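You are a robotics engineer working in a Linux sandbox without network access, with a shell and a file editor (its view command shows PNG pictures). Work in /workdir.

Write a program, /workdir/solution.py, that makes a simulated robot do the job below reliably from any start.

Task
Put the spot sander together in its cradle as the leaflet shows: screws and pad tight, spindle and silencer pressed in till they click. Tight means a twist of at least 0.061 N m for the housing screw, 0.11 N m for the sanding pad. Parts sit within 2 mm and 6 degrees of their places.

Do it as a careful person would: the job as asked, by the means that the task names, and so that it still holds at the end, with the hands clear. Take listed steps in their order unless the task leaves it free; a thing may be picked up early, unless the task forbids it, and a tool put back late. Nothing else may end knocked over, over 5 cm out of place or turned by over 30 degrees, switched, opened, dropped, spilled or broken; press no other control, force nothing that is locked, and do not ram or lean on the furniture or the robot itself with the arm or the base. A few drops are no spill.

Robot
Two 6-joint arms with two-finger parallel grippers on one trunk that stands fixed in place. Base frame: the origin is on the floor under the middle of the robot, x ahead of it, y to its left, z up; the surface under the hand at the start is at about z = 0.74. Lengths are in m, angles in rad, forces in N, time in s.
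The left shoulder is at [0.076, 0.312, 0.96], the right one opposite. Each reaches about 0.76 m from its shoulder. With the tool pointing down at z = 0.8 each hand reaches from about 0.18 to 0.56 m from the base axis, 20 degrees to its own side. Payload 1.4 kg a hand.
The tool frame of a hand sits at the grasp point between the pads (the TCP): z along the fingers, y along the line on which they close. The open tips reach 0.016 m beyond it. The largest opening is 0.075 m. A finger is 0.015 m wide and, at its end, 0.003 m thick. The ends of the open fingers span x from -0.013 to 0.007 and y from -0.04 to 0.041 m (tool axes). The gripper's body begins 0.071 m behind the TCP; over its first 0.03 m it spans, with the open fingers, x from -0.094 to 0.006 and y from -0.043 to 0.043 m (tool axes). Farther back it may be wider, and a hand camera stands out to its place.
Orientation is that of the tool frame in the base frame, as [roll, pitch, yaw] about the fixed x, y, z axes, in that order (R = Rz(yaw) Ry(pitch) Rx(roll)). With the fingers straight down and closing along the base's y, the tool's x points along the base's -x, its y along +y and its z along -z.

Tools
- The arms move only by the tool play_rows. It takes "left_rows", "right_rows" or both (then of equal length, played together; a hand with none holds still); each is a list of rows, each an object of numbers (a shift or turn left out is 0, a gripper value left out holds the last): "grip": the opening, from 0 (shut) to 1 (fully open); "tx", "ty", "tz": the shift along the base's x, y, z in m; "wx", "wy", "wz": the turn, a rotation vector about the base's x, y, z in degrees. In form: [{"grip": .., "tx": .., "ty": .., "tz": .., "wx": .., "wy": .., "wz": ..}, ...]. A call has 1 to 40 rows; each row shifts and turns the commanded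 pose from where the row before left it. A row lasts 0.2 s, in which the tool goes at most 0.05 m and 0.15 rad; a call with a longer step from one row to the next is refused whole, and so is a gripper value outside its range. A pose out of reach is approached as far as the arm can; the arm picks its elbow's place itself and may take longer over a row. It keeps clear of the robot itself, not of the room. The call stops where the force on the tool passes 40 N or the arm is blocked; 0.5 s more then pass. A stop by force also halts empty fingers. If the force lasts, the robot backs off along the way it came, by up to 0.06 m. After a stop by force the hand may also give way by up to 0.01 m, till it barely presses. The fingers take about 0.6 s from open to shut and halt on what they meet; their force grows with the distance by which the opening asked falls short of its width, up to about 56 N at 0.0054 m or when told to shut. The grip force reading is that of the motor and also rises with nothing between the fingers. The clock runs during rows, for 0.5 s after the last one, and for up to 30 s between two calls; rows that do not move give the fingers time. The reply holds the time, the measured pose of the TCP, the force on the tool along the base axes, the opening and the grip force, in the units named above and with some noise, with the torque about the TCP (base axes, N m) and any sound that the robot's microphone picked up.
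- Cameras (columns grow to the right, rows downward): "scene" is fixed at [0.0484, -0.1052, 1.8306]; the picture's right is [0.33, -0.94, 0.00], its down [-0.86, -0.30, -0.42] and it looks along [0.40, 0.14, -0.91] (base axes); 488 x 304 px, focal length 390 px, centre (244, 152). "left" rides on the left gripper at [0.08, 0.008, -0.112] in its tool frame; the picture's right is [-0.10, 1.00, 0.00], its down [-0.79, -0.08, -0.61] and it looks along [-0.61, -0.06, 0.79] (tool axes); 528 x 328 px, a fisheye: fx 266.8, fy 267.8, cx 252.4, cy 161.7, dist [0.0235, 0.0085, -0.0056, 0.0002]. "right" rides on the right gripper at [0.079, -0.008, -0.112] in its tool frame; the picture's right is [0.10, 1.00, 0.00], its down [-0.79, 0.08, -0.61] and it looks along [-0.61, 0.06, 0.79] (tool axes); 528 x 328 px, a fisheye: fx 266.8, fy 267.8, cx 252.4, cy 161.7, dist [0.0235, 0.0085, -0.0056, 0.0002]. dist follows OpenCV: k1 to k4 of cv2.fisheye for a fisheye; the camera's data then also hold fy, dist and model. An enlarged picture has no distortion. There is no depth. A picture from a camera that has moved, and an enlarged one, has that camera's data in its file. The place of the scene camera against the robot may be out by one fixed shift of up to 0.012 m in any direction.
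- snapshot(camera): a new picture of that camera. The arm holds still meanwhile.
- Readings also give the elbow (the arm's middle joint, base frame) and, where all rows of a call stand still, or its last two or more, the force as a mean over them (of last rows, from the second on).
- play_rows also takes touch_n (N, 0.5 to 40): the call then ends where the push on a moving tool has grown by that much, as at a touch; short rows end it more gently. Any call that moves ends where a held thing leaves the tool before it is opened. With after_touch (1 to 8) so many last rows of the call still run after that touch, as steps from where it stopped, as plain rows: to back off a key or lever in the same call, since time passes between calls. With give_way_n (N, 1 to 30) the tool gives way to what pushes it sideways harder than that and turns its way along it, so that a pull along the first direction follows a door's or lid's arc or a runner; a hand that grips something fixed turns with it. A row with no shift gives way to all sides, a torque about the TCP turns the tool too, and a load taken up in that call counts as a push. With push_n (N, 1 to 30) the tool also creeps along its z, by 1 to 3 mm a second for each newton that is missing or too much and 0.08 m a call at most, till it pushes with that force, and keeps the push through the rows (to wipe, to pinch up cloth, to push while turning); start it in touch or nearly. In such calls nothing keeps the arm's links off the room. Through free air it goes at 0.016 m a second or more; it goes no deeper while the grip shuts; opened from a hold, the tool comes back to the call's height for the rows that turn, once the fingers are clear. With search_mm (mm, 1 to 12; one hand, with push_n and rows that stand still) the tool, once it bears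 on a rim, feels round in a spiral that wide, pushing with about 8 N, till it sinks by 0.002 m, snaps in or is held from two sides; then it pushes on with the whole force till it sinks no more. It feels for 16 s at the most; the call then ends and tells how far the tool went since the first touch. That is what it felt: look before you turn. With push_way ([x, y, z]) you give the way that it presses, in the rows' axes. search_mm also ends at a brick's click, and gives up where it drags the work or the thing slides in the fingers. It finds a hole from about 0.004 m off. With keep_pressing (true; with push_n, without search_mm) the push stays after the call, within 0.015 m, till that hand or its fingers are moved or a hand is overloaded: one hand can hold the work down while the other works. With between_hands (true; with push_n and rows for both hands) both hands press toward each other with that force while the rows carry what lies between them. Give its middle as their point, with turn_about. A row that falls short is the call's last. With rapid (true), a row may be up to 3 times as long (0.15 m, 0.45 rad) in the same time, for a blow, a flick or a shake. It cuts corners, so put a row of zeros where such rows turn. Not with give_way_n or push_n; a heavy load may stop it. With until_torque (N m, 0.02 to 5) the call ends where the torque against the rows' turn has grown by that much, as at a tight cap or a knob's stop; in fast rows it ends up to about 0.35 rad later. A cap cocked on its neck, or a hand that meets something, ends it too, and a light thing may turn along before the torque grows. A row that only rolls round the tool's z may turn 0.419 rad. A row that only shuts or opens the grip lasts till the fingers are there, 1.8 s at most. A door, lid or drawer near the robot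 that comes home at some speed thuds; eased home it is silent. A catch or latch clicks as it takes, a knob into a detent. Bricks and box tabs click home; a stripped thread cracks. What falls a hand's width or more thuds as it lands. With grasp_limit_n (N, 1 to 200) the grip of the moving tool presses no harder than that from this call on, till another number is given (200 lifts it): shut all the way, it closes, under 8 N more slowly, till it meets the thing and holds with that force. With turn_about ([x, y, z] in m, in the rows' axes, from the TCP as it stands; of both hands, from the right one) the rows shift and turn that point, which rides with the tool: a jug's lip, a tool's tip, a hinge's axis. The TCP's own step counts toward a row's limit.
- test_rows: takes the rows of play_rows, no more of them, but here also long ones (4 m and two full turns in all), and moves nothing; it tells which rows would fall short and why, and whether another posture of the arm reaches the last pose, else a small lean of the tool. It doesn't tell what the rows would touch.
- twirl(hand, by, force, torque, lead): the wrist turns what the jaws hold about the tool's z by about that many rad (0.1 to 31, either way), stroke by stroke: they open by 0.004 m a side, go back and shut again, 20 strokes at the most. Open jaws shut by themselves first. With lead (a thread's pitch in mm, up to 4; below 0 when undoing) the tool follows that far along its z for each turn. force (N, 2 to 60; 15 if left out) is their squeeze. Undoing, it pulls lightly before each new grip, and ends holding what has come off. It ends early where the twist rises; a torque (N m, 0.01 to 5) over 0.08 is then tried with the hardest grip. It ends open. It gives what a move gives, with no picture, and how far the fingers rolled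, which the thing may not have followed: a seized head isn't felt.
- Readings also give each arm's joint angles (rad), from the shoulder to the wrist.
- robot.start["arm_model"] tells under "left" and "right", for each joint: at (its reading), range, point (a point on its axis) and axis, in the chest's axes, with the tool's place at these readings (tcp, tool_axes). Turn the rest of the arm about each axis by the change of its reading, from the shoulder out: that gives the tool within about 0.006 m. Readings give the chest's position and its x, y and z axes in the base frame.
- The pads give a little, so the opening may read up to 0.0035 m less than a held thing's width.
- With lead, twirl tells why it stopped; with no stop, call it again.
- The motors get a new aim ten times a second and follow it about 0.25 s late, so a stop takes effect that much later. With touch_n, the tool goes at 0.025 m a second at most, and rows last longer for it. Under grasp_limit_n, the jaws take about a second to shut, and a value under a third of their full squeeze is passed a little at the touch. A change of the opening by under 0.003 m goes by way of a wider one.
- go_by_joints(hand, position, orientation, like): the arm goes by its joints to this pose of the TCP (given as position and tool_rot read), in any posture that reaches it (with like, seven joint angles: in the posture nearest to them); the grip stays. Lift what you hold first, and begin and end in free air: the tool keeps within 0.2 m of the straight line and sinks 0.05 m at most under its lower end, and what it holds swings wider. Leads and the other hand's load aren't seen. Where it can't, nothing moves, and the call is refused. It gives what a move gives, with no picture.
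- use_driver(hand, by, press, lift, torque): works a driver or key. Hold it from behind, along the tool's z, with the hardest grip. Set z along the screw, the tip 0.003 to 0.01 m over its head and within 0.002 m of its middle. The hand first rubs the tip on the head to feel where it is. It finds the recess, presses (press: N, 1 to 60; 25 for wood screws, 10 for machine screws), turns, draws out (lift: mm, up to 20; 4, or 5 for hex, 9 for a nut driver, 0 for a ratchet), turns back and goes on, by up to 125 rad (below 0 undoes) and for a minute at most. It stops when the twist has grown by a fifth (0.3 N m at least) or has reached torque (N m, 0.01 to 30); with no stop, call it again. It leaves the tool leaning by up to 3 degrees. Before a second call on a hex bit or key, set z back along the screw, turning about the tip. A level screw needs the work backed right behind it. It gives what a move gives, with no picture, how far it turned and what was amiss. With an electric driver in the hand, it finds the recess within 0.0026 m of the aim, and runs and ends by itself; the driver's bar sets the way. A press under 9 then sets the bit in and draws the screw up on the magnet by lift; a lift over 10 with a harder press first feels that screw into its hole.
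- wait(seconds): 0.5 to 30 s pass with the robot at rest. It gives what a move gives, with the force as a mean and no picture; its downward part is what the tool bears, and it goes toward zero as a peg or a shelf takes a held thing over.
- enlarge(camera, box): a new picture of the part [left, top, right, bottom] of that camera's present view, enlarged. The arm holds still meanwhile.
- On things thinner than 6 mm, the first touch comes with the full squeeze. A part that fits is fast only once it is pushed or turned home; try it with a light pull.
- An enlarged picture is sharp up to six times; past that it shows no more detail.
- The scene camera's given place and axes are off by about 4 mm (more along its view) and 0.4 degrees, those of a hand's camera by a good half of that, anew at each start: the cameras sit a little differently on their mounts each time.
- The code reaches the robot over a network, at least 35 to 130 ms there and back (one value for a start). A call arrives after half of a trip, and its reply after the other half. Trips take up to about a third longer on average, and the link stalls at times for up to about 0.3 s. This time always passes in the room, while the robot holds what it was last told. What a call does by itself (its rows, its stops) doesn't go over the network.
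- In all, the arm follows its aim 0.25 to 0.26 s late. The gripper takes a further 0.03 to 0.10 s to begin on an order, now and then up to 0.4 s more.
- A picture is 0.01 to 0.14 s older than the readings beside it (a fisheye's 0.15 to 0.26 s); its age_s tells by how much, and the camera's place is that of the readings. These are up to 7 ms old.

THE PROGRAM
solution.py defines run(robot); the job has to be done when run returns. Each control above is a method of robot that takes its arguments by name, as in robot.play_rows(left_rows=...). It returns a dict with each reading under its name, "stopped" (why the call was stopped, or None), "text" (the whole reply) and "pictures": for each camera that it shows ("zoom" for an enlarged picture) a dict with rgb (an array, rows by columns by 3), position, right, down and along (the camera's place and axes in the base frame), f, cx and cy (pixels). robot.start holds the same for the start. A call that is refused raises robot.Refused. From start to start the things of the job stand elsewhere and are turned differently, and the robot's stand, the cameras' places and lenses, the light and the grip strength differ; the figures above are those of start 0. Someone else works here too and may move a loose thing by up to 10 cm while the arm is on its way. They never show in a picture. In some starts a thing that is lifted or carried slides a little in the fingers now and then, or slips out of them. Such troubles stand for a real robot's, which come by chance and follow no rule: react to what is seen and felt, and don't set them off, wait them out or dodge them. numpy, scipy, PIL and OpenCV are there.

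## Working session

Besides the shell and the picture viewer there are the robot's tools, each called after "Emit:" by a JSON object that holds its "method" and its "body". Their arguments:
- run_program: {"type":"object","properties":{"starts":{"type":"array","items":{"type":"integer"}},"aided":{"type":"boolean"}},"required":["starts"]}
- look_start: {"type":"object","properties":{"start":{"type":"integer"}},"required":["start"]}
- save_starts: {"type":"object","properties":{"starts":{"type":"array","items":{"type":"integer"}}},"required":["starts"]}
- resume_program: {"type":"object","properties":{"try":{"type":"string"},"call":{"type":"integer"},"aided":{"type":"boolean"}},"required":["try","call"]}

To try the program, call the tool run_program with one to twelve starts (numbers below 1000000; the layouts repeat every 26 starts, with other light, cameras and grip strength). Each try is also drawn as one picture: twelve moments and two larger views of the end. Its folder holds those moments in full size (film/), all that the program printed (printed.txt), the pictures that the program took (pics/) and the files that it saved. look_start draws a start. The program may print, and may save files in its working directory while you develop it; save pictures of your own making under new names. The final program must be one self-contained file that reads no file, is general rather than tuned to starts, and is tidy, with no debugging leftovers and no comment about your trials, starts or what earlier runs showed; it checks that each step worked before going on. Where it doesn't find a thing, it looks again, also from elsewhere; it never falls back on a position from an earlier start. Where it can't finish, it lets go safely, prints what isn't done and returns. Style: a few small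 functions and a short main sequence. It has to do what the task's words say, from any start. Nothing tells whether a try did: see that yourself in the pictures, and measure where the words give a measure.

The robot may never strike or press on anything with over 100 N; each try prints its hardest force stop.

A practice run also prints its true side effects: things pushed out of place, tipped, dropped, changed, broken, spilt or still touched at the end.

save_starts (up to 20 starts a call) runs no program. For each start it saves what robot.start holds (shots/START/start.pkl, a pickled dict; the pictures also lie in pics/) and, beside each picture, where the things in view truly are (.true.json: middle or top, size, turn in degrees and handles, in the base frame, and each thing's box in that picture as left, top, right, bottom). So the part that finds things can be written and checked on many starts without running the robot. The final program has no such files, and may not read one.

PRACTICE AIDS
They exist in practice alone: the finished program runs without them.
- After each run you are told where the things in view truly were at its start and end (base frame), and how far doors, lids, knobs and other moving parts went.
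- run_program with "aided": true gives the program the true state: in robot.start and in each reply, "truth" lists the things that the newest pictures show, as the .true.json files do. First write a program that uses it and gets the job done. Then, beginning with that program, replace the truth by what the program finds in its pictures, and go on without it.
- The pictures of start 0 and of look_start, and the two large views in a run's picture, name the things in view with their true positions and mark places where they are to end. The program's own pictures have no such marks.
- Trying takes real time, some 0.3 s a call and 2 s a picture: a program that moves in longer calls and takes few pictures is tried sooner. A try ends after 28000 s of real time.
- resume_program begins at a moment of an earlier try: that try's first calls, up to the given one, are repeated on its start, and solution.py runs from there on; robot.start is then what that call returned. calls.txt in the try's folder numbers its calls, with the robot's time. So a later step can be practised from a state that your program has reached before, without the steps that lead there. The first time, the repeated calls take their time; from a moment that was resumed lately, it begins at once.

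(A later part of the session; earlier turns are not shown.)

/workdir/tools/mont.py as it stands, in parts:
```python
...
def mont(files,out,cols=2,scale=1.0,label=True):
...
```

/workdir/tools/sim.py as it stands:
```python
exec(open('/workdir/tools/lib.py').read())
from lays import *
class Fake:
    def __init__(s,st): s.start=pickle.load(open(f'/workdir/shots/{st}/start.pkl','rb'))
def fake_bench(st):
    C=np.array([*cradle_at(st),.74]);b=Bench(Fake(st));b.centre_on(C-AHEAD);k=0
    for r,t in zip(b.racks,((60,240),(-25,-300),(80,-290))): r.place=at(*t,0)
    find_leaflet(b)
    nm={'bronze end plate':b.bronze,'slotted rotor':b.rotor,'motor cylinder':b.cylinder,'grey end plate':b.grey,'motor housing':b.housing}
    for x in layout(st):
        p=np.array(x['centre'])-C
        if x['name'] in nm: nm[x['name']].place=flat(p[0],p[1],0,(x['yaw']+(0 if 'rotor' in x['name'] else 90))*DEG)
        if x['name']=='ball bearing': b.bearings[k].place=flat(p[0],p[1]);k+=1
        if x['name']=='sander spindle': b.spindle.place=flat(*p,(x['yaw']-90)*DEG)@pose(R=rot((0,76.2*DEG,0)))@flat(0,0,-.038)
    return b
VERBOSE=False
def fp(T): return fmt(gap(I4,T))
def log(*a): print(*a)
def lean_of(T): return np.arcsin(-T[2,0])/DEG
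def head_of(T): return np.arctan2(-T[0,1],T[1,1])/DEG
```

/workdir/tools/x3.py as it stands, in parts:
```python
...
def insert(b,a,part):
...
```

View /workdir/runs/029_start55/film.png

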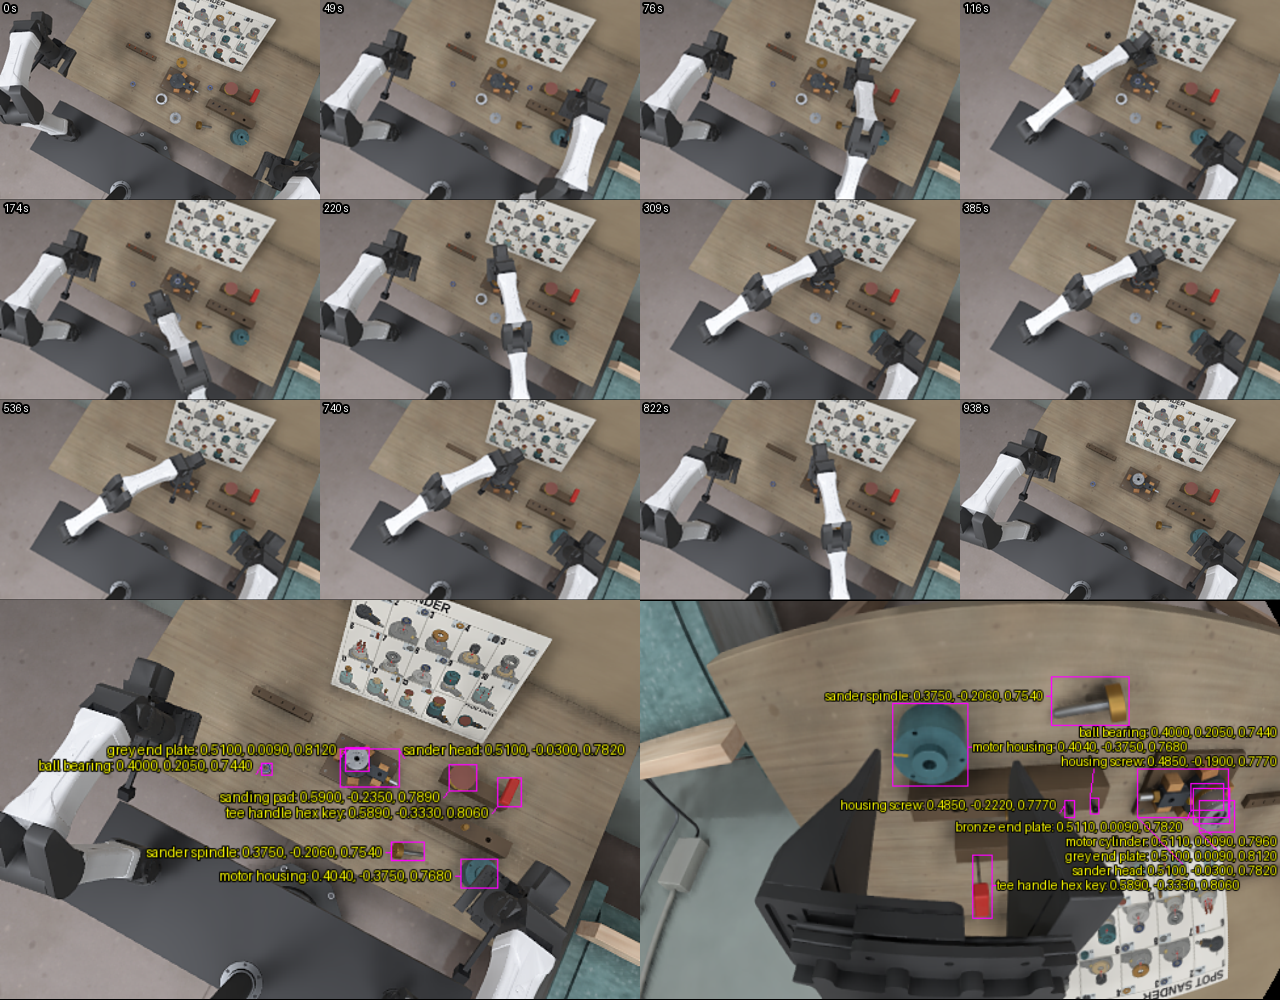

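```bash
cd /workdir; ls runs/029_start55/pics | head -8; ls runs/029_start55/pics | grep png | tr '\n' ' '; cat tools/ld.py; cat tools/mont.py; cat runs/029_start55/pics/$(ls runs/029_start55/pics | grep json | tail -1)
```

```text
000_left.json
000_left.png
000_right.json
000_right.png
000_scene.json
000_scene.png
001_zoom.json
001_zoom.png
000_left.png 000_right.png 000_scene.png 001_zoom.png 003_zoom.png 006_zoom.png 008_zoom.png 012_zoom.png 016_zoom.png 017_zoom.png 018_zoom.png 019_zoom.png 022_zoom.png 023_zoom.png 024_zoom.png 025_zoom.png 029_zoom.png 030_zoom.png 031_zoom.png 032_zoom.png 035_zoom.png 036_zoom.png 037_zoom.png 038_zoom.png 042_zoom.png 044_zoom.png 048_zoom.png 051_zoom.png 053_zoom.png 058_zoom.png 061_zoom.png 063_zoom.png 065_zoom.png 068_zoom.png 070_zoom.png 072_zoom.png 075_zoom.png 077_zoom.png 080_zoom.png 084_zoom.png 088_zoom.png 100_zoom.png 101_zoom.png 102_zoom.png 103_zoom.png 106_zoom.png 113_zoom.png 123_zoom.png 125_zoom.png 129_zoom.png 132_zoom.png 134_zoom.png 136_zoom.png 138_zoom.png 140_zoom.png 143_zoom.png 145_zoom.png 147_zoom.png 152_zoom.png 156_zoom.png 161_zoom.png 164_zoom.png 170_zoom.png 172_zoom.png 174_zoom.png 176_zoom.png 179_zoom.png 183_zoom.png 185_zoom.png 191_zoom.png 193_zoom.png 195_zoom.png 197_zoom.png 200_zoom.png 202_zoom.png 204_zoom.png 208_zoom.png 210_zoom.png 216_zoom.png 218_zoom.png 220_zoom.png 222_zoom.png 224_zoom.png 227_zoom.png 229_zoom.png 231_zoom.png 236_zoom.png 238_zoom.png 243_zoom.png 245_zoom.png 247_zoom.png 249_zoom.png 251_zoom.png 253_zoom.png 255_zoom.png 258_zoom.png 260_zoom.png 262_zoom.png 264_zoom.png 269_zoom.png 271_zoom.png 276_zoom.png 278_zoom.png 280_zoom.png 282_zoom.png 284_zoom.png 286_zoom.png 288_zoom.png 293_zoom.png 298_zoom.png 300_zoom.png 305_zoom.png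 307_zoom.png 310_zoom.png 312_zoom.png 314_zoom.png 316_zoom.png 318_zoom.png 320_zoom.png 322_zoom.png 324_zoom.png 326_zoom.png 328_zoom.png 331_zoom.png 333_zoom.png 335_zoom.png 337_zoom.png 339_zoom.png 341_zoom.png 343_zoom.png 348_zoom.png 351_zoom.png 356_zoom.png 358_zoom.png 360_zoom.png 362_zoom.png 364_zoom.png 366_zoom.png 368_zoom.png 371_zoom.png 373_zoom.png 375_zoom.png 377_zoom.png 382_zoom.png 385_zoom.png 389_zoom.png 394_zoom.png 396_zoom.png 398_zoom.png 400_zoom.png 402_zoom.png 404_zoom.png 407_zoom.png 409_zoom.png 411_zoom.png 413_zoom.png 415_zoom.png 417_zoom.png 419_zoom.png 421_zoom.png 423_zoom.png 425_zoom.png 427_zoom.png 429_zoom.png 432_zoom.png 434_zoom.png 436_zoom.png 438_zoom.png 440_zoom.png 442_zoom.png 444_zoom.png 446_zoom.png 448_zoom.png 450_zoom.png 452_zoom.png 454_zoom.png 456_zoom.png 459_zoom.png 461_zoom.png 463_zoom.png 465_zoom.png 467_zoom.png 469_zoom.png 471_zoom.png 473_zoom.png 475_zoom.png 477_zoom.png 479_zoom.png 481_zoom.png 484_zoom.png 486_zoom.png 488_zoom.png 490_zoom.png 492_zoom.png 494_zoom.png 496_zoom.png 498_zoom.png 500_zoom.png 502_zoom.png 504_zoom.png 506_zoom.png 508_zoom.png 511_zoom.png 513_zoom.png 515_zoom.png 517_zoom.png 519_zoom.png 521_zoom.png 523_zoom.png 525_zoom.png 527_zoom.png 538_zoom.png 543_zoom.png 545_zoom.png 547_zoom.png 549_zoom.png 551_zoom.png 553_zoom.png 555_zoom.png 557_zoom.png 559_zoom.png 561_zoom.png 563_zoom.png 566_zoom.png 568_zoom.png 570_zoom.png 572_zoom.png 576_zoom.png 580_zoom.png 583_zoom.png 586_zoom.png 590_zoom.png 592_zoom.png 594_zoom.png 597_zoom.png 599_zoom.png 601_zoom.png 603_zoom.png 605_zoom.png 609_zoom.png 611_zoom.png 614_zoom.png 616_zoom.png 618_zoom.png 620_zoom.png 622_zoom.png 624_zoom.png 626_zoom.png 628_zoom.png 630_zoom.png 632_zoom.png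 635_zoom.png 637_zoom.png 639_zoom.png 643_zoom.png 647_zoom.png 649_zoom.png 653_zoom.png 657_zoom.png 659_zoom.png 661_zoom.png 663_zoom.png 665_zoom.png 667_zoom.png 670_zoom.png 672_zoom.png 674_zoom.png 676_zoom.png 678_zoom.png 682_zoom.png 684_zoom.png 691_zoom.png 695_zoom.png 701_zoom.png 703_zoom.png 705_zoom.png 708_zoom.png 710_zoom.png 712_zoom.png 714_zoom.png 718_zoom.png 722_zoom.png exec(open('/workdir/tools/sim.py').read())
import glob
def load(run,k):
    st=pickle.load(open(sorted(glob.glob(f'/workdir/runs/{run}/s_*_{k:02d}_*.pkl'))[0],'rb'));n=int(run.split('start')[1])
    b=Bench(Fake(n));th=b.fixtures+b.parts;b.C=st['C']
    for a,d in zip(b.arms,st['arms']):
        a.model.__dict__.update(d.pop('model'));a.__dict__.update(d)
        if a.held is not None: a.held=th[a.held]
    for p,d in zip(th,st['things']):
        p.place,p.sits,p.rack=d['place'],d['sits'],d['rack'] and Rack(th[d['rack'][0]],d['rack'][1])
        if d['pose'] is not None: p.seat=p.seat._replace(pose=d['pose'])
    return b
import sys
from PIL import Image, ImageDraw
def mont(files,out,cols=2,scale=1.0,label=True):
    ims=[Image.open(f).convert('RGB') if isinstance(f,str) else Image.fromarray(f) for f in files]
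    w=int(max(i.width for i in ims)*scale);h=int(max(i.height for i in ims)*scale)
    rows=(len(ims)+cols-1)//cols
    M=Image.new('RGB',(w*cols,h*rows))
    for k,i in enumerate(ims):
        i=i.resize((int(i.width*scale),int(i.height*scale)),Image.BICUBIC)
        if label and isinstance(files[k],str): ImageDraw.Draw(i).text((2,2),'/'.join(files[k].split('/')[-3:]).replace('/pics',''),fill=(255,255,0))
        M.paste(i,((k%cols)*w,(k//cols)*h))
    M.save(out)
if __name__=='__main__':
    mont(sys.argv[4:],sys.argv[1],int(sys.argv[2]),float(sys.argv[3]))
{"position": [0.402, -0.0275, 0.9388], "right": [-0.366, 0.9305, -0.0077], "down": [0.4923, 0.2006, 0.847], "along": [0.7897, 0.3062, -0.5315], "f": 503.6, "cx": 248.5, "cy": 378.1, "age_s": 0.207}
```

```bash
cd /workdir/runs/029_start55/pics; mkdir -p /workdir/v; python3 /workdir/tools/mont.py /workdir/v/a.png 8 0.36 $(for n in 185 204 208 210 216 231 236 238 243 264 269 271 276 288 293 298 300 305 343 348 351 356 377 382 385 389 394 429 454 456 481 508 523 525 527 538 543 545 563 566; do echo ${n}_zoom.png; done)
```

```text
(no output)
```

View /workdir/v/a.png

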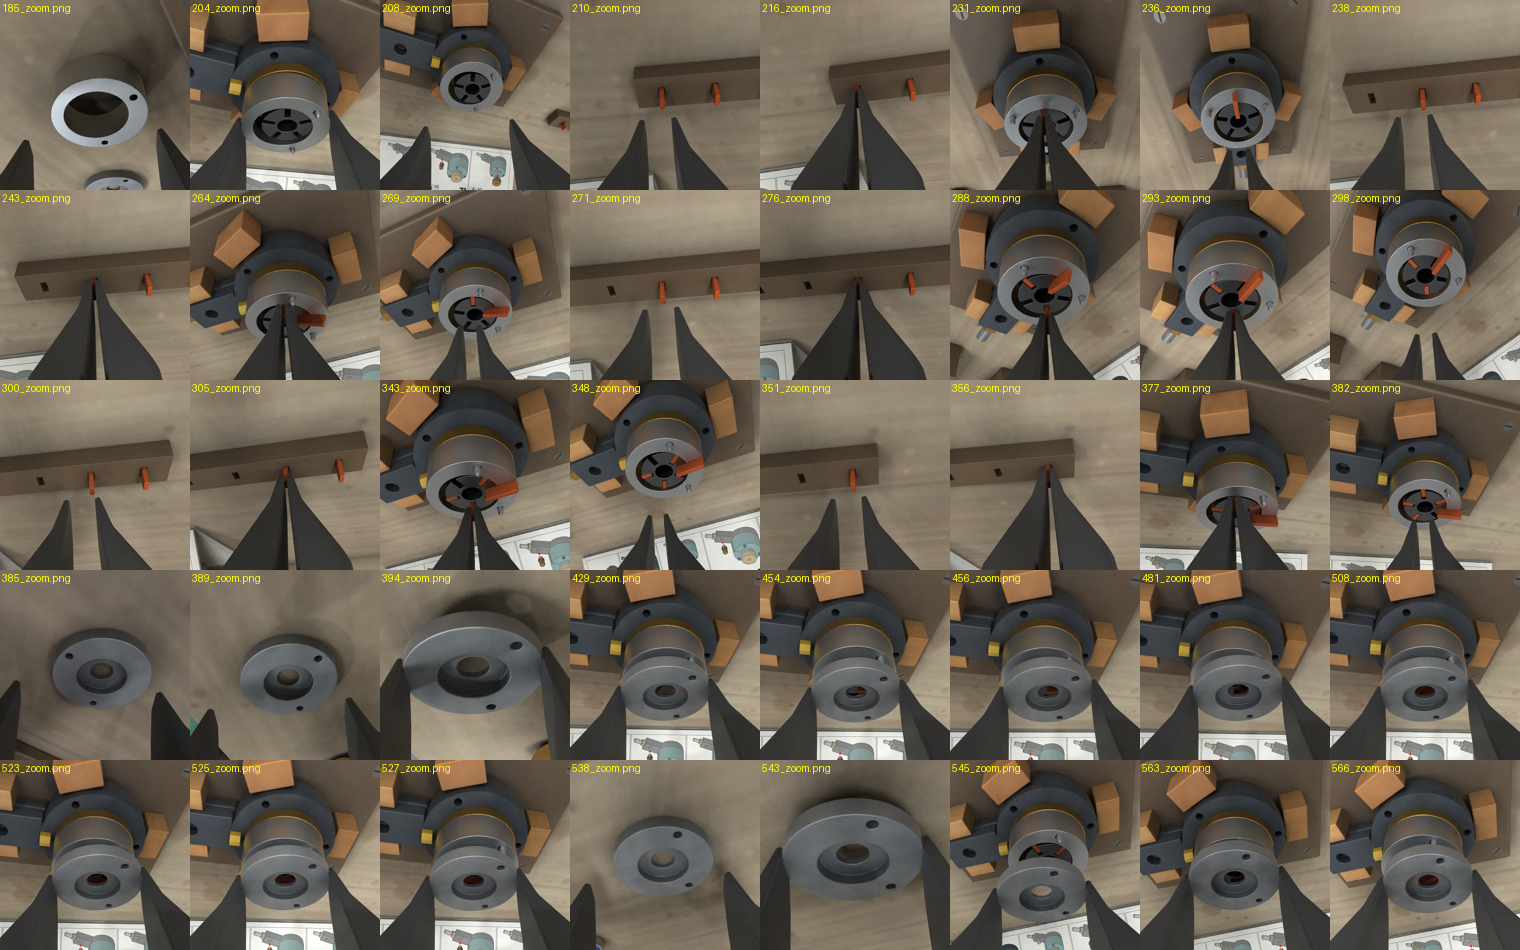

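```bash
cd /workdir; cat src/d_*.py; grep -n "VANE" src/c_*.py src/b_*.py src/e_*.py src/f_*.py
```

```text
# ---------------------------------------------------------------- fitting shapes to pictures

def camera_pose(picture):
    axes = np.array([picture['right'], picture['down'], picture['along']]).T
    return pose(picture['position'], Rotation.from_matrix(axes).as_matrix())


def hidden_from(eye, points, blockers):
    hidden = np.zeros(len(points), bool)
    for shape, T, grow in blockers if len(points) else ():
        own, own_eye = carry(inv(T), points), carry(inv(T), eye)
        rays = own_eye - own
        nearest = own + rays * np.clip(((shape.middle - own) * rays).sum(1) / (rays * rays).sum(1), 0, 1)[:, None]
        near = np.linalg.norm(nearest - shape.middle, axis=1) < np.linalg.norm(shape.high - shape.low) / 2 + 2 * abs(grow)
        near &= ~hidden
        if near.any():
            hidden[near] = shape.hides(own[near], own_eye, grow)
    return hidden


class View:
    """An undistorted picture, its camera's pose, and what blocks its sight as (shape, pose, margin)."""

    def __init__(self, picture, T=None):
        self.rgb, self.f = picture['rgb'], picture['f']
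        self.centre = np.array([picture['cx'], picture['cy']]) - 0.5
        self.T = camera_pose(picture) if T is None else T
        self.size = np.array(self.rgb.shape[1::-1])
        self.tone = cv2.GaussianBlur(np.log(self.rgb.astype(np.float32) + 25), (0, 0), 0.7)
        self.blockers = []

    def by_redness(self):
        """The same view, with edges only where something red meets something else."""
        view = View(dict(rgb=self.rgb, f=self.f, cx=self.centre[0] + 0.5, cy=self.centre[1] + 0.5), self.T)
        view.tone, view.blockers = self.tone[..., [0, 0, 0]] - self.tone[..., [1, 1, 1]], self.blockers
        return view

    def shift(self, change):
        self.T = change @ self.T
        self.blockers = [(shape, change @ T, grow) for shape, T, grow in self.blockers]

    def pixels(self, points):
        p = carry(inv(self.T), points)
        return p[..., :2] / np.maximum(p[..., 2:], 1e-3) * self.f + self.centre

    def rays(self, pixels):
        p = (np.asarray(pixels, float) - self.centre) / self.f
        return np.concatenate([p, np.ones_like(p[..., :1])], -1) @ self.T[:3, :3].T

    def inside(self, pixels, margin):
        return ((pixels > margin) & (pixels < self.size - 1 - margin)).all(-1)

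    def blocked(self, points, blockers):
        return hidden_from(self.T[:3, 3], points, blockers)

    def edges(self, group, T, margin=3):
        """The edge samples of a group of (shape, pose) at T that this view should show, in T's frame."""
        placed = [(shape, T @ at, -0.12 * MM) for shape, at in group]
        found = []
        for shape, at in group:
            P, D, dark = shape.outline(carry(inv(T @ at), self.T[:3, 3]))
            found.append(np.stack([carry(at, P), D @ at[:3, :3].T, dark @ at[:3, :3].T], 1))
        found = np.vstack(found)
        found = found[self.inside(self.pixels(carry(T, found[:, 0])), margin)]
        return found[~self.blocked(carry(T, found[:, 0]), placed + self.blockers)]

    def project(self, samples, T):
        """Pixels of edge samples, their normals (toward the dark side, if known) and whether that is known."""
        X = carry(T, samples[:, 0])
        uv = self.pixels(X)
        along = unit(self.pixels(X + 1e-4 * samples[:, 1] @ T[:3, :3].T) - uv)
        normal = np.c_[-along[:, 1], along[:, 0]]
        side = np.sign(((self.pixels(X + 1e-4 * samples[:, 2] @ T[:3, :3].T) - uv) * normal).sum(1).round(9))
        return uv, normal * np.where(side == 0, 1, side)[:, None], side != 0

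    def sample(self, image, pixels):
        pixels = pixels.astype(np.float32)
        return cv2.remap(image, pixels[..., 0], pixels[..., 1], cv2.INTER_LINEAR, borderMode=cv2.BORDER_REPLICATE)

    def nearest_edges(self, uv, normal, signed, reach):
        """For each sample, the offset along its normal of the likeliest edge, and that edge's clarity (0 to 1)."""
        steps = np.arange(-np.ceil(reach) - 2, np.ceil(reach) + 3)
        line = uv[:, None] + steps[:, None] * normal[:, None]
        along = np.c_[normal[:, 1], -normal[:, 0]][:, None]
        tone = sum(self.sample(self.tone, line + k * along) for k in (-1.5, 0, 1.5)) / 3
        slope = tone[:, 2:] - tone[:, :-2]
        strength = np.linalg.norm(slope, axis=2)
        strength *= ~(signed[:, None] & (slope.sum(2) > 0))
        left, mid, right = strength[:, :-2], strength[:, 1:-1], strength[:, 2:]
        offset = steps[2:-2] + 0.5 * (left - right) / np.minimum(left - 2 * mid + right, -1e-6)
        clarity = np.where((mid >= left) & (mid > right) & (mid > FAINT_EDGE), mid / (mid + CLEAR_EDGE), 0)
        best = (clarity * np.exp(-0.7 * np.minimum(offset / reach, 9) ** 2)).argmax(1)[:, None]
        clarity = np.take_along_axis(clarity, best, 1)[:, 0]
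        return np.where(clarity > 0, np.take_along_axis(offset, best, 1)[:, 0], 99), clarity

    def edge_maps(self):
        """How clearly an edge runs through each pixel, for eight directions, at half size."""
        if not hasattr(self, 'maps'):
            half = cv2.resize(self.tone, None, fx=0.5, fy=0.5, interpolation=cv2.INTER_AREA)
            gx, gy = cv2.Sobel(half, -1, 1, 0) / 4, cv2.Sobel(half, -1, 0, 1) / 4
            whole = np.sqrt((gx ** 2 + gy ** 2).sum(2)) + 1e-6
            self.maps = []
            for a in np.arange(8) * np.pi / 8:
                part = np.linalg.norm(gx * np.cos(a) + gy * np.sin(a), axis=2).astype(np.float32)
                clarity = cv2.GaussianBlur((part / whole) ** 6 * whole ** 2 / (whole ** 2 + 0.02), (0, 0), 0.8)
                self.maps.append(np.pad(clarity, BORDER, constant_values=0.15))
        return self.maps


FAINT_EDGE, CLEAR_EDGE, BORDER = 0.035, 0.12, 200


def best_shifts(view, group, T, reach, count=1):
    """The shifts in the picture, up to reach pixels, that lay most of the group's edges on edges, each after its score."""
    reach = min(reach, 260)
    samples = view.edges(group, T, -reach / 2)
    if len(samples) < 10:
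        return [(0, np.zeros(2))]
    uv, normal, _ = view.project(samples[::1 + len(samples) // 500], T)
    r, maps = int(reach / 2) + 1, view.edge_maps()
    bins = np.round(np.arctan2(normal[:, 1], normal[:, 0]) * 8 / np.pi).astype(int) % 8
    score = np.zeros((2 * r + 1, 2 * r + 1), np.float32)
    for (x, y), k in zip(np.round(uv / 2 - 0.25).astype(int) + BORDER, bins):
        score += maps[k][y - r:y + r + 1, x - r:x + r + 1]
    peaks = np.argwhere(score == cv2.dilate(score, np.ones((7, 7))))
    peaks = peaks[np.argsort(-score[tuple(peaks.T)])[:count]]
    return [(score[y, x] / len(uv), 2.0 * np.array([x - r, y - r])) for y, x in peaks]


def swung(view, T, shift):
    """T turned about the camera so that it moves by that shift in the picture."""
    eye = view.T[:3, 3]
    at = np.clip(view.pixels(T[:3, 3]), 0, view.size)
    a, b = unit(view.rays([at, at + shift]))
    R = rot(np.cross(a, b))
    return pose(eye + R @ (T[:3, 3] - eye), R @ T[:3, :3])


def doubt(shift, turn):
    """The covariance of a pose that is known to so many mm and degrees."""
    return np.diag(np.r_[np.broadcast_to(shift, 3) * MM, np.broadcast_to(turn, 3) * DEG] ** 2)


Fit = namedtuple('Fit', 'T cov match count')


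def fit(views, group, T, cov, reaches=(8, 5, 3, 2), prior=None):
    """Refines the pose of a group of shapes on the edges in the views. match is the share of edges found.

    A seventh unknown, the group's size, keeps a small thing's distance from being trusted too much.
    """
    prior, stiffness = T if prior is None else prior, block_diag(np.linalg.inv(cov), 1)
    H, hits = stiffness, np.zeros(0)
    size = max((shape.high - shape.low)[:2].min() for shape, _ in group)
    for k, reach in enumerate(reaches):
        if k in (0, len(reaches) - 2):
            seen = [(view, view.edges(group, T)) for view in views]
            seen = [(view, samples) for view, samples in seen if len(samples) > 3]
        if not seen:
            break
        rows, offsets, clarity = [], [], []
        for view, samples in seen:
            uv, normal, signed = view.project(samples, T)
            offset, clear = view.nearest_edges(uv, normal, signed, reach)
            X = carry(T, samples[:, 0])
            p = carry(inv(view.T), X)
            pull = np.c_[normal, -(normal * p[:, :2]).sum(1) / p[:, 2]] * view.f / p[:, 2:] @ view.T[:3, :3].T
            rows.append(np.c_[pull, np.cross(X - T[:3, 3], pull)])
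            offsets.append(offset)
            clarity.append(clear)
        J, offset, clarity = np.vstack(rows), np.concatenate(offsets), np.concatenate(clarity)
        J = np.c_[J, J[:, :3] @ (T[:3, 3] - views[0].T[:3, 3]) * SIZE_NOISE / size]
        d, home = np.zeros(7), np.r_[gap(T, prior), 0]
        for width in (1.0, 0.6, 0.4, 0.35):
            w = clarity / (1 + ((offset - J @ d) / (width * reach)) ** 2) ** 2 / EDGE_NOISE ** 2
            H = J.T @ (J * w[:, None]) + stiffness
            d = np.linalg.solve(H, J.T @ (w * offset) + stiffness @ home)
        hits = np.exp(-0.5 * (offset - J @ d) ** 2) * np.minimum(clarity * 2, 1)
        T = nudged(T, d[:6])
    return Fit(T, np.linalg.inv(H)[:6, :6], hits.sum() / max(len(hits), 12), len(hits))


EDGE_NOISE, SIZE_NOISE = 1.5, 0.12 * MM


def best_turn(view, group, T, period):
    """T turned about its own z to where the group's holes, slots and marks show best."""
    def score(turned):
        samples = marks[~view.blocked(carry(turned, marks[:, 0]), view.blockers)]
        if len(samples) == 0:
            return 0
        offset, clarity = view.nearest_edges(*view.project(samples, turned), 4)
        return (clarity * np.exp(-0.5 * (offset / 2.5) ** 2)).sum() / (len(samples) + 0.2 * len(marks))
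    shape = group[0][0]
    marks = np.stack([shape.points, shape.tangents, shape.dark], 1)
    marks = marks[shape.dark.any(1) & (np.hypot(*shape.points[:, :2].T) > 7.5 * MM)]
    return max((T @ flat(yaw=a) for a in np.arange(0, period, 1.5 * DEG)), key=score)


def search(view, group, T, cov, reach, period=0, enough=0.8):
    """The best fit of a group within reach (m) of T, at any turn if it has a period."""
    best, plain = None, view
    if group[0][0] is VANE:
        view = view.by_redness()
    for _, shift in best_shifts(view, group, T, reach * view.f / np.linalg.norm(T[:3, 3] - view.T[:3, 3]), 6):
        start = pose(swung(view, T, shift)[:3, 3], T[:3, :3])
        found = fit([view], group, start, cov, (12, 8, 5, 3, 2), T)
        for _ in range(2 if period else 0):
            found = fit([view], group, best_turn(view, group, found.T, period), cov, (8, 5, 3, 2))
        if best is None or found.match > best.match:
            best = found
        if best.match > enough:
            break
    return best if view is plain else best._replace(T=fit([plain], group, best.T, doubt(0.3, 0.3), (3, 2)).T)
src/c_models.py:9:VANE_PLACES, SCREW_PLACES = (-68, -34, 0, 34, 68), (100, 68, 36)
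src/c_models.py:69:    for y in VANE_PLACES:
src/c_models.py:78:VANE_RACK, SCREW_RACK, PAD_RACK = rack_shapes()
src/c_models.py:88:VANE = vane_shape()
```

```bash
cd /workdir/runs/029_start55/pics; python3 /workdir/tools/mont.py /workdir/v/a.png 3 0.95 $(for n in 227 229 231 236 298 545; do echo ${n}_zoom.png; done)
```

```text
(no output)
```

View /workdir/v/a.png

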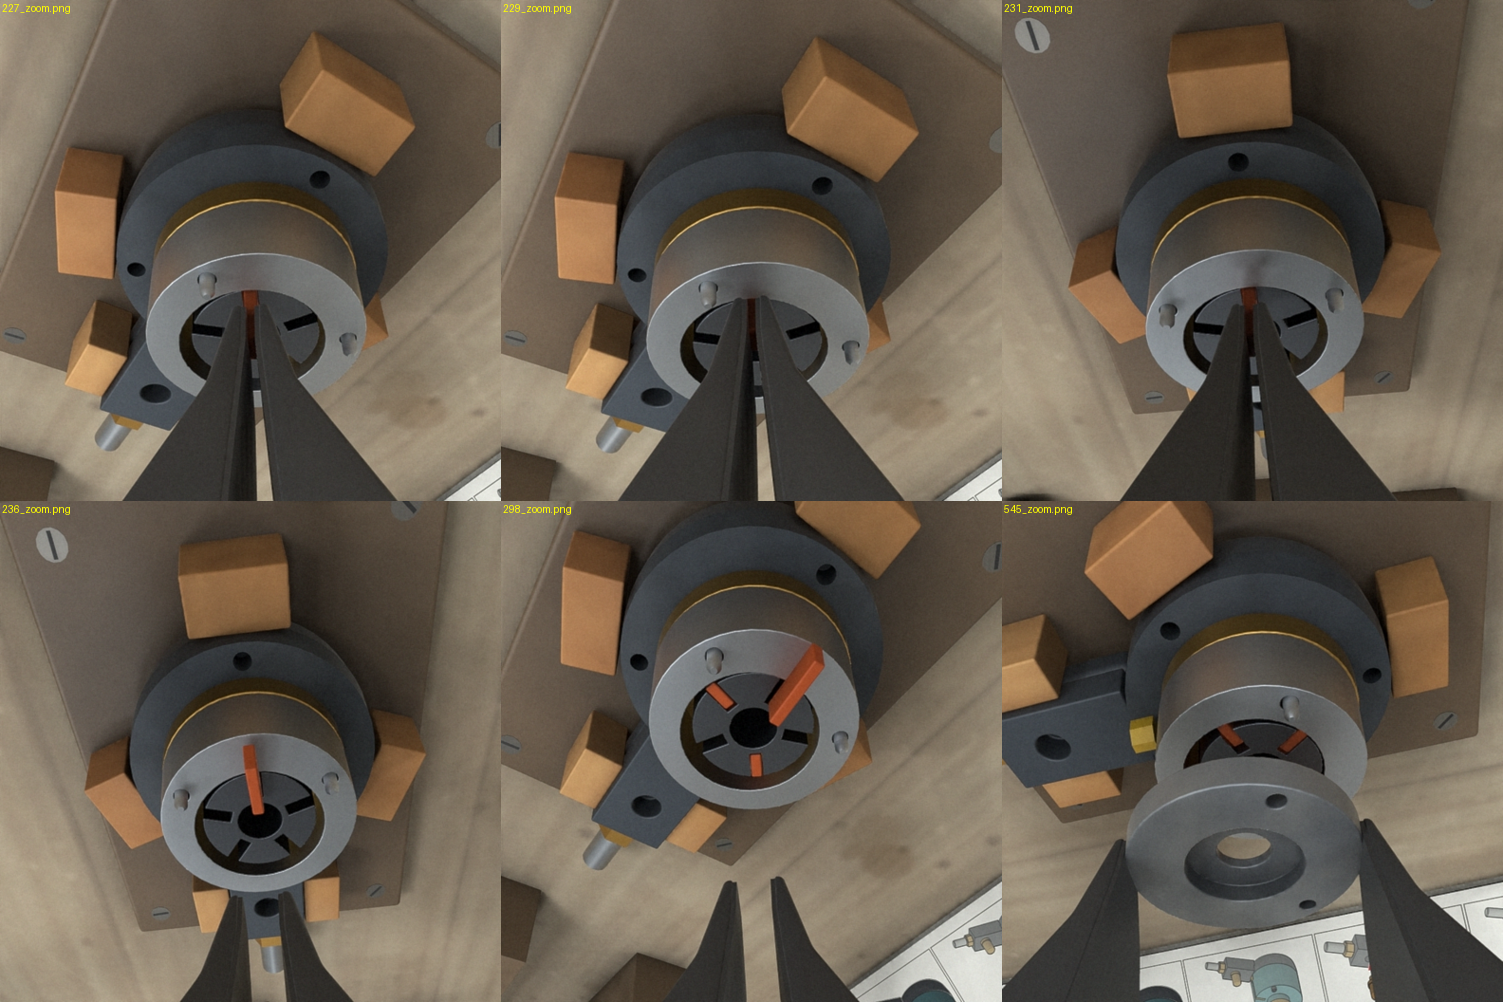

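```bash
cd /workdir/runs/029_start55/pics; python3 - <<'E'
from PIL import Image
import sys
sys.path.insert(0,'/workdir/tools')
from mont import mont
import numpy as np
ims=[]
for n in (216,218,220,222,224,227,229,231):
    im=Image.open(f'{n:03d}_zoom.png').convert('RGB')
    ims.append(np.array(im.crop((132,180,396,444)).resize((400,400),Image.BICUBIC)))
mont(ims,'/workdir/v/a.png',4)
E
sed -n 80,92p /workdir/src/c_models.py; cat /workdir/src/e_arm.py
```

```text
LEAFLET = Shape().hull([(x, y, z) for x, z in ((-5, 0), (148, 265), (200, 0)) for y in (-215, 215)])
TRUNK = Shape().box((390, 900), -100, 140, edges='')

BEARING = Shape(1).disc(13.8, 0, 8).bore(6.56, 0, 8, rims=(0, 1)).ring(11.83, 8, dark=1).ring(8.55, 8, dark=-1)
BRONZE_PLATE = pinned_shape(8).bore(9.5, 0, 8)
GREY_PLATE = pinned_shape(8).bore(14.45, 3, 8, rims=(0, 1)).bore(6.75, 0, 3)
CYLINDER = pinned_shape(20).bore(18.86, 0, 20, (0, -2), rims=(0, 1))
ROTOR, HOUSING = rotor_shape(), housing_shape()
VANE = vane_shape()
SCREW = Shape(0.8).disc(2.4, 0, 50.2, rims=()).ring(2.35, 0.1).ring(2.35, 0.11).disc(4, 50.2, 55)
SPINDLE = Shape().disc(6.09, 4, 60.3, rims=()).disc(4, 0, 4, rims=(), wall=False).disc(19.8, 60.3, 75.9, rims=(0,))
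SPINDLE.ring(19.5, 75.9).bore(4.85, 67, 75.9)
SILENCER = Shape(1).disc(5, 0, 9.1, rims=(0,)).disc(8.05, 9.1, 13.1).disc(7, 13.1, 28, rims=(1,))


# ---------------------------------------------------------------- an arm and where its hand truly is

class Trouble(Exception):
    """A step did not work."""


class Calibration:
    """A Kalman filter for the errors of an arm's readings.

    Its state: for each joint an offset, a passing error, a gain, a sag and a backlash; then the place of
    the base in the bench frame and a turn of the camera on its mount.
    """
    PASSING = np.array([1.5, 1.5, 2.5, 4, 2.5, 4]) * 1e-3
    USUAL = np.array([0, 0.9, 1.5, 0.6, 0, 0])
    BACKLASH = np.array([2.9, 1.5, 1.8, 2, 2, 2.4]) * 1e-3
    FRICTION = np.array([3.5, 6, 4, 3, 2, 3]) * 1e-3

    def __init__(self, hand, base):
        self.hand, self.lash, self.drag = hand, np.zeros(6), np.zeros(6)
        self.x = np.r_[np.zeros(12), np.zeros(12), -self.BACKLASH, base, np.zeros(3)]
        self.P = np.diag(np.r_[[0.05] * 6, self.PASSING, [0.012] * 6, 0, [0.05] * 4, 0, [0.0007] * 6,
                               0.008, 0.008, 0.004, [0.004] * 3] ** 2)

    @property
    def base(self):
        return self.x[30:33]

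    def terms(self, q, lash):
        return np.ones(6), np.ones(6), q - self.USUAL, levers(q), self.lash if lash is None else lash

    def true_joints(self, q, lash=None):
        return q + sum(term * x for term, x in zip(self.terms(q, lash), self.x[:30].reshape(5, 6)))

    def true_pose(self, q):
        return shifted(forward(self.hand, self.true_joints(q)), self.base)

    def read_joints(self, T, lash=None):
        """What the joints read with the tool truly at T."""
        true = q = joints(self.hand, shifted(T, -self.base))
        for _ in range(3):
            q = q + true - self.true_joints(q, lash)
        return q

    def follow(self, change):
        """Takes a change of the joints' aims through their friction and their backlash."""
        pull = self.drag + change
        self.drag = np.clip(pull, -self.FRICTION, self.FRICTION)
        self.lash = np.clip(self.lash + (pull - self.drag) / self.BACKLASH, -1, 1)

    def moved(self, change):
        keep = np.ones(len(self.x))
        keep[6:12] = np.exp(-np.linalg.norm(change) / 0.4 - 0.02)
        self.x, self.P = self.x * keep, self.P * np.outer(keep, keep)
        self.P[6:12, 6:12] += np.diag((1 - keep[6:12] ** 2) * self.PASSING ** 2)

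    def effect(self, q, camera, p):
        """How each state shifts and turns what the camera places at p."""
        _, points, axes = linkage(self.hand, self.true_joints(q))
        about_joints = np.vstack([np.cross(axes, p - points - self.base).T, axes.T])
        about_camera = np.vstack([np.cross(camera[:3, :3].T, p - camera[:3, 3]).T, camera[:3, :3]])
        return np.hstack([*(about_joints * term for term in self.terms(q, None)), np.eye(6, 3), about_camera])

    def correct(self, q, camera, seen, known, cov):
        """Learns from a fit of a thing whose pose is known to cov, and returns the thing's likeliest pose."""
        H = self.effect(q, camera, seen.T[:3, 3])
        miss = gap(seen.T, known)
        rough = doubt(*(0.1 + 0.06 * np.linalg.norm(miss.reshape(2, 3), axis=1) / (MM, DEG)))
        weight = np.linalg.inv(H @ self.P @ H.T + 2 * seen.cov + rough + cov)
        gain = self.P @ H.T @ weight
        self.x, self.P = self.x + gain @ miss, self.P - gain @ H @ self.P
        return nudged(known, -cov @ weight @ miss)


def fisheye_pixel(picture, d):
    off_axis = np.hypot(d[0], d[1])
    a = np.arctan2(off_axis, d[2])
    r = a * np.polyval([*picture['dist'][::-1], 1], a * a) / max(off_axis, 1e-9)
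    return np.array([picture['cx'] + picture['f'] * r * d[0], picture['cy'] + picture['fy'] * r * d[1]])


class Arm:
    """An arm. It comes to every exact place from above and with each joint from the same side, so that
    friction and backlash always leave about the same lead between a joint's aim and its reading."""
    SIDES = np.array([-1, 1, 1, -1, -1, -1])
    ASIDE = np.array([14, 12, 14, 4, 11, 13]) * 1e-3
    LEAD = SIDES * np.array([3.5, 6.5, 3.5, 4, 3, 2.5]) * 1e-3
    MOST = np.array([14, 25, 45, 30, 22, 20]) * 1e-3
    STIFFNESS = np.array([80, 80, 80, 10, 10, 10])

    def __init__(self, robot, hand, base):
        self.robot, self.hand, self.model = robot, hand, Calibration(hand, base)
        self.q, self.held, self.in_hand, self.planned, self.clicked = None, None, None, None, False
        self.lead, self.unsure = self.LEAD, False
        self.take(robot.start)
        self.aim = forward(hand, self.q)
        picture = robot.start['pictures'][hand]
        self.lens = self.mount = inv(self.aim) @ camera_pose(picture)
        self.optics = {k: picture[k] for k in ('f', 'fy', 'cx', 'cy', 'dist')} | {'size': np.array(picture['rgb'].shape[1::-1])}

    def read(self, T):
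        q = joints(self.hand, T)
        if self.q is not None:
            self.model.moved(q - self.q)
        self.q, self.pinned = q, None

    def take(self, reply):
        h = self.hand
        self.read(pose(reply[h + '_position'], Rotation.from_euler('xyz', reply[h + '_tool_rot']).as_matrix()))
        self.width = reply[h + '_grip_width']
        self.clicked |= any(line.startswith('heard') and ('snap' in line or 'click' in line) for line in reply.get('text', '').splitlines())

    @property
    def T(self):
        return self.pinned if self.pinned is not None else self.model.true_pose(self.q)

    @property
    def camera(self):
        return self.T @ self.lens @ pose(R=rot(self.model.x[33:]))

    def slack(self, T):
        q = self.model.read_joints(T)
        return np.minimum(slack(q), slack(self.model.true_joints(q)))

    def bearing(self, p):
        """The direction in which the arm reaches out to p."""
        out = p - self.model.base - SHOULDER[self.hand]
        return np.arctan2(out[1], out[0])

    def play(self, aims, width=None, **options):
        """Plays a row for each commanded pose, with one width or one each; returns why the call was stopped, if it was."""
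        steps = list(zip(aims, np.broadcast_to(width, len(aims))))
        while steps:
            rows, played = [], [self.aim]
            for aim, width in steps[:40]:
                d = gap(played[-1], aim)
                shift, turn = d[:3].round(4), (d[3:] / DEG).round(1)
                played.append(nudged(played[-1], np.r_[shift, turn * DEG]))
                rows.append(dict(zip(('tx', 'ty', 'tz', 'wx', 'wy', 'wz'), np.r_[shift, turn].tolist())))
                if width is not None:
                    rows[-1]['grip'] = float(np.clip(width / WIDEST, 0, 1))
            try:
                reply = self.robot.play_rows(**{self.hand + '_rows': rows}, **options)
            except self.robot.Refused as refusal:
                raise Trouble(f'the {self.hand} arm refused a move: {refusal}')
            for change in np.diff(joints(self.hand, np.array(played)), axis=0):
                self.model.follow(change)
            self.take(reply)
            stopped = str(reply['stopped'] or SHORT * (SHORT in reply['text']))
            self.aim, steps = (forward(self.hand, self.q), []) if stopped else (played[-1], steps[40:])
            self.unsure |= bool(stopped)
        if self.held and ('left the tool' in stopped or self.width < self.held.hold.width / 2):
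            part, self.held = self.held, None
            raise Trouble(f'the {part.name} slipped out of the fingers')
        return stopped

    def grip(self, width, **options):
        return self.play([self.aim], width, **options)

    def find_aim(self):
        """After a stop it is unsure what pose the robot aims at; a drop in free air shows it."""
        self.unsure = False
        self.move(self.drop(self.T), 0.02)
        self.aim = forward(self.hand, self.aim_for(self.T))

    def lead_by(self, change):
        extra = self.lead + change - self.LEAD
        self.lead = self.LEAD + extra / max(np.abs(extra / self.MOST).max(), 1)

    def strain(self, q, force):
        """How far the joints' aims must lead for the fingertips to bear on something with that force."""
        T, points, axes = linkage(self.hand, self.model.true_joints(q))
        return np.cross(axes, carry(T, [0, 0, 0.013]) - points) @ force / self.STIFFNESS

    def aim_for(self, T):
        q = self.model.read_joints(T, self.SIDES)
        return q + self.lead + self.strain(q, UP * (self.held.weight if self.held else 0))

    def aims_along(self, poses):
        """Joint aims that lead the tool along these poses, whichever way each joint then turns."""
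        sides = np.tanh(np.gradient(self.model.read_joints(poses), axis=0) / 0.004)
        return self.model.read_joints(poses, sides) + self.lead + (sides - self.SIDES) * self.model.FRICTION

    def rows(self, aims, step=0.04, turn=0.14):
        return [T for a, b in zip(aims, aims[1:]) for T in sweep(self.hand, a, b, step, turn)]

    def move(self, aims, step=0.04, **options):
        """Goes through these joint aims, in rows at most a step long."""
        return self.play(self.rows([joints(self.hand, self.aim), *aims], step), **options)

    def go(self, *poses, **options):
        return self.move([self.aim_for(T) for T in (*poses, poses[-1])], **options)

    def rise(self, by, step=0.012):
        self.go(self.T, *climb(self, self.T, self.T[2, 3] + by), step=step)

    def press(self, q, force):
        """Bears down with that force at the place where these joint aims would hold the tool."""
        return self.move([q + self.strain(q, -force * UP)] * 2, 0.005)

    def wiggle(self, size):
        """Circles with the wrist about the present aim, outward and in again."""
        q, turns = joints(self.hand, self.aim), np.arange(1, 24) * np.pi / 4
        self.move([q + size * np.sin(a / 6) ** 0.5 * np.array([0, 0, 0, np.cos(a), np.sin(a), np.sin(a / 1.5)]) for a in turns] + [q])

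    def shove(self, by, step):
        """Moves the present aim so that a free tool would shift by that much."""
        self.move([joints(self.hand, self.aim) + self.aim_for(shifted(self.T, by)) - self.aim_for(self.T)] * 2, step)

    def drop(self, T, high=0.01, fine=False):
        """Joint aims that come down to T from that much higher. In a fine drop the shoulder does not turn."""
        aims = [self.aim_for(shifted(T, up * UP)) for up in (high, 6.6 * MM, 3.3 * MM, 0, 0)]
        return [aims[0] - self.SIDES * self.ASIDE * (np.arange(6) >= fine)] * 2 + aims

    def change_for(self, T, fine=False):
        """The change of the joints that takes the tool to T; a fine one leaves the shoulder's turn to the wrist."""
        change = self.model.read_joints(T) - self.model.read_joints(self.T)
        if not fine:
            return change
        _, points, axes = linkage(self.hand, self.q)
        tip = carry(forward(self.hand, self.q) @ self.in_hand, [0, 0, 0])
        J = np.vstack([np.cross(axes, tip - points).T / (0.1 * MM), axes.T / (0.5 * DEG)])
        return np.r_[0, np.linalg.lstsq(J[:, 1:], J @ change, rcond=None)[0]]

    def settle(self, T, high, within=1.5 * MM, tries=5):
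        """Drops to T until the readings agree; tells whether they roughly do."""
        for k in range(tries):
            aims = self.drop(T, high)
            self.move(aims[2:3] * (k > 0) + aims, 0.02)
            miss = gap(self.T, T)
            self.lead_by(self.change_for(T) * (0.5 if k else 0.6))
            off = max(np.hypot(*miss[:2]), abs(miss[2]))
            if off < within * (1 + k / 5):
                break
        return off < 4 * MM

    def body(self):
        """The hand's shapes, each with its pose."""
        return [(shape, self.T @ at) for shape, at in fingers(self.width) + [(PALM, np.eye(4))]]

    def limbs(self):
        """The whole arm as obstacles to the other."""
        _, points, _ = linkage(self.hand, self.model.true_joints(self.q))
        line = [a + (b - a) * k for a, b in ((points[2], points[3]), (points[3], points[4])) for k in (0, 0.25, 0.5, 0.75)]
        return self.body() + [(CAMERA, self.T)] + [(LINK, pose(p + self.model.base)) for p in line]

    def look(self, p, radius):
        """An enlarged picture of the ball of that radius around p."""
        d = carry(inv(self.camera), p)
        return self.enlarge(fisheye_pixel(self.optics, d), np.clip(self.optics['f'] * radius / np.linalg.norm(d), 30, 160))

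    def enlarge(self, middle, half):
        middle = np.clip(middle, half, self.optics['size'] - half)
        picture = self.robot.enlarge(camera=self.hand, box=np.r_[middle - half, middle + half].tolist())['pictures']['zoom']
        self.read(camera_pose(picture) @ inv(self.mount))
        view = View(picture, self.camera)
        view.blockers = [(shape, T, 1.2 * MM) for shape, T in self.body()]
        return view

    def learn(self, view, seen, known, cov=np.zeros((6, 6))):
        """Corrects the arm's errors, and the view's pose, by a fit in that view."""
        before, self.pinned = self.camera, None
        T = self.model.correct(self.q, view.T, seen, known, cov)
        view.shift(self.camera @ inv(before))
        return T

    def pin(self, view, T):
        """Takes the view's exact pose, and with it the tool's until the arm moves."""
        change = T @ inv(view.T)
        self.pinned = change @ self.T
        view.shift(change)

    def find_fingers(self):
        """Places the camera against the open fingers."""
        view = self.look(carry(self.T, [0, 0, -0.003]), 0.058)
        view.T, view.blockers, group = self.mount, [], fingers(self.width)
        found = search(view, group, np.eye(4), doubt(5, 0.2), 0.009)
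        if found.match > 0.6:
            self.lens = inv(found.T) @ self.mount
        return found.match > 0.6


WIDEST, SHORT = 0.075, 'out of reach'


def sweep(hand, a, b, step, turn=0.14):
    """Tool poses along the straight way between two sets of joint angles, at most a step and a turn apart."""
    count = 1
    while True:
        poses = [forward(hand, a + (b - a) * k / count) for k in range(count + 1)]
        gaps = np.array([gap(A, B) for A, B in zip(poses, poses[1:])])
        most = max(np.linalg.norm(gaps[:, :3], axis=1).max() / step, np.linalg.norm(gaps[:, 3:], axis=1).max() / turn)
        if most <= 1:
            return poses[1:]
        count = int(count * most) + 1
```

View /workdir/v/a.png

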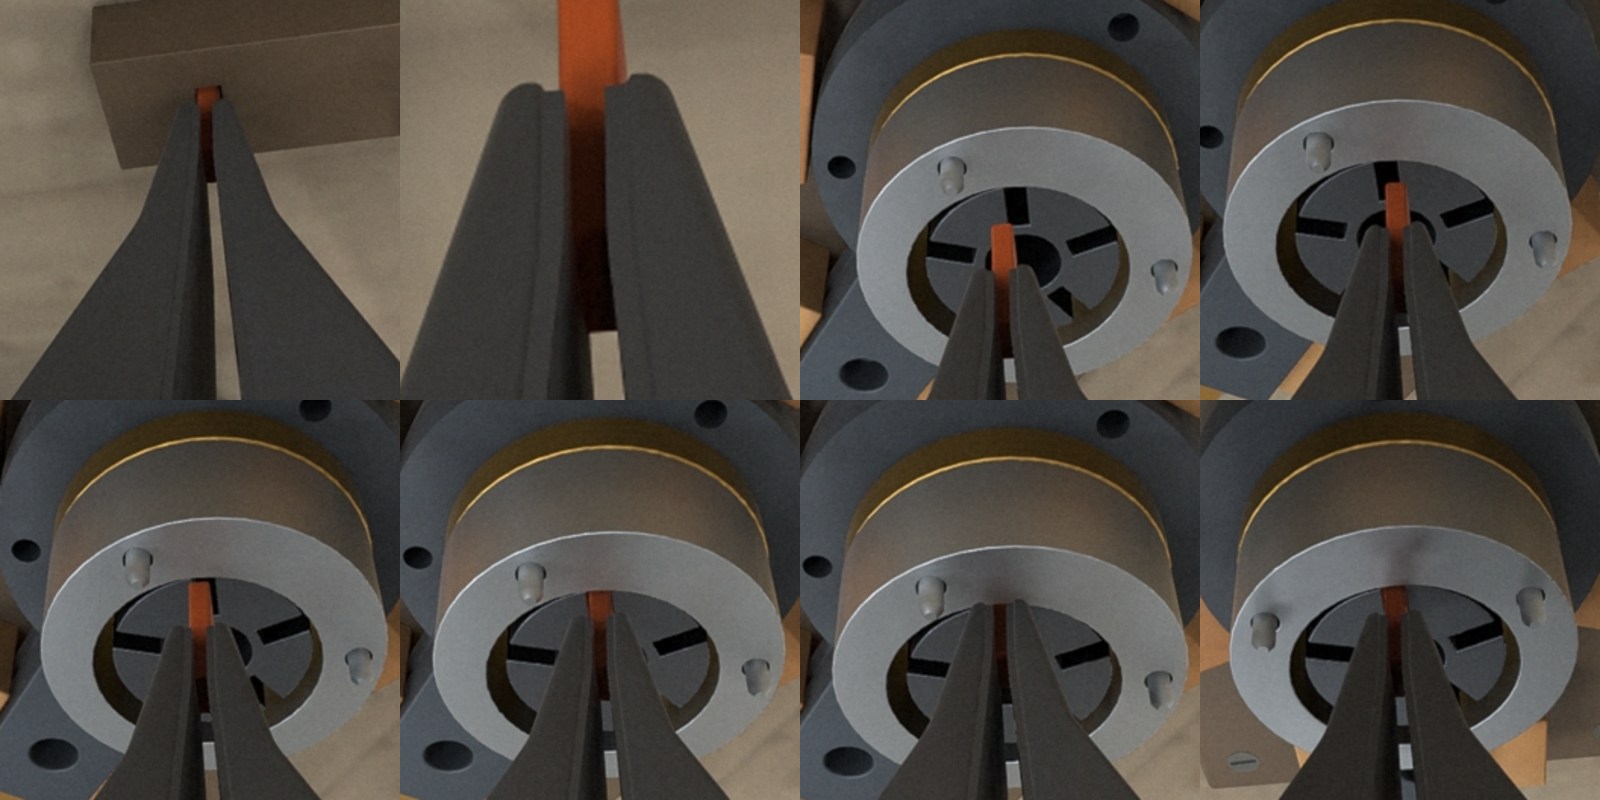

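```bash
cd /workdir/runs/029_start73/pics; ls | grep png | sed 's/_zoom.png//' | tr '\n' ' '; python3 /workdir/tools/mont.py /workdir/v/a.png 10 0.3 $(ls *.png | tail -80)
```

```text
000_left.png 000_right.png 000_scene.png 001 003 006 008 012 016 017 018 019 022 023 024 025 029 030 031 032 035 036 037 038 042 044 048 051 053 055 060 069 075 084 088 091 093 095 098 102 105 109 112 114 116 118 121 123 125 127 130 134 136 141 143 145 147 150 152 154 158 161 168 169 170 171 174 178 180 182 185 187 189 191 193 198 201 205 210 212 214 216 218 220 223 225 227 229 231 236 239 242 246 248 250 252 255 257 259 261 266 268 272 274 276 278 280 282 284 286 289 291 296 298 301 303 306 308 310 312 314 316 318 322 324 326 328 330 332 334 336 338 344 346 349 351 353 355 357 359 362 364 366 368 370 372 377 381 387 389 391 393 395 397 399 402 406 409 413 415 417 419 421 426 429 434 442 443 444 445 448 452 454 456 458 460 462 464 466 470 472 476 478 480 482 484 486 488 490 492 494 496 498 503 507 511 515 519 526 528 532 534 536 538 540 542 544 546 548 550 553 557 559 563 565 567 569 571 573 575 577 581 587 597 607 619 624 633 641 646 653 659 667 676 683 689 698 707 720 725 733 
```

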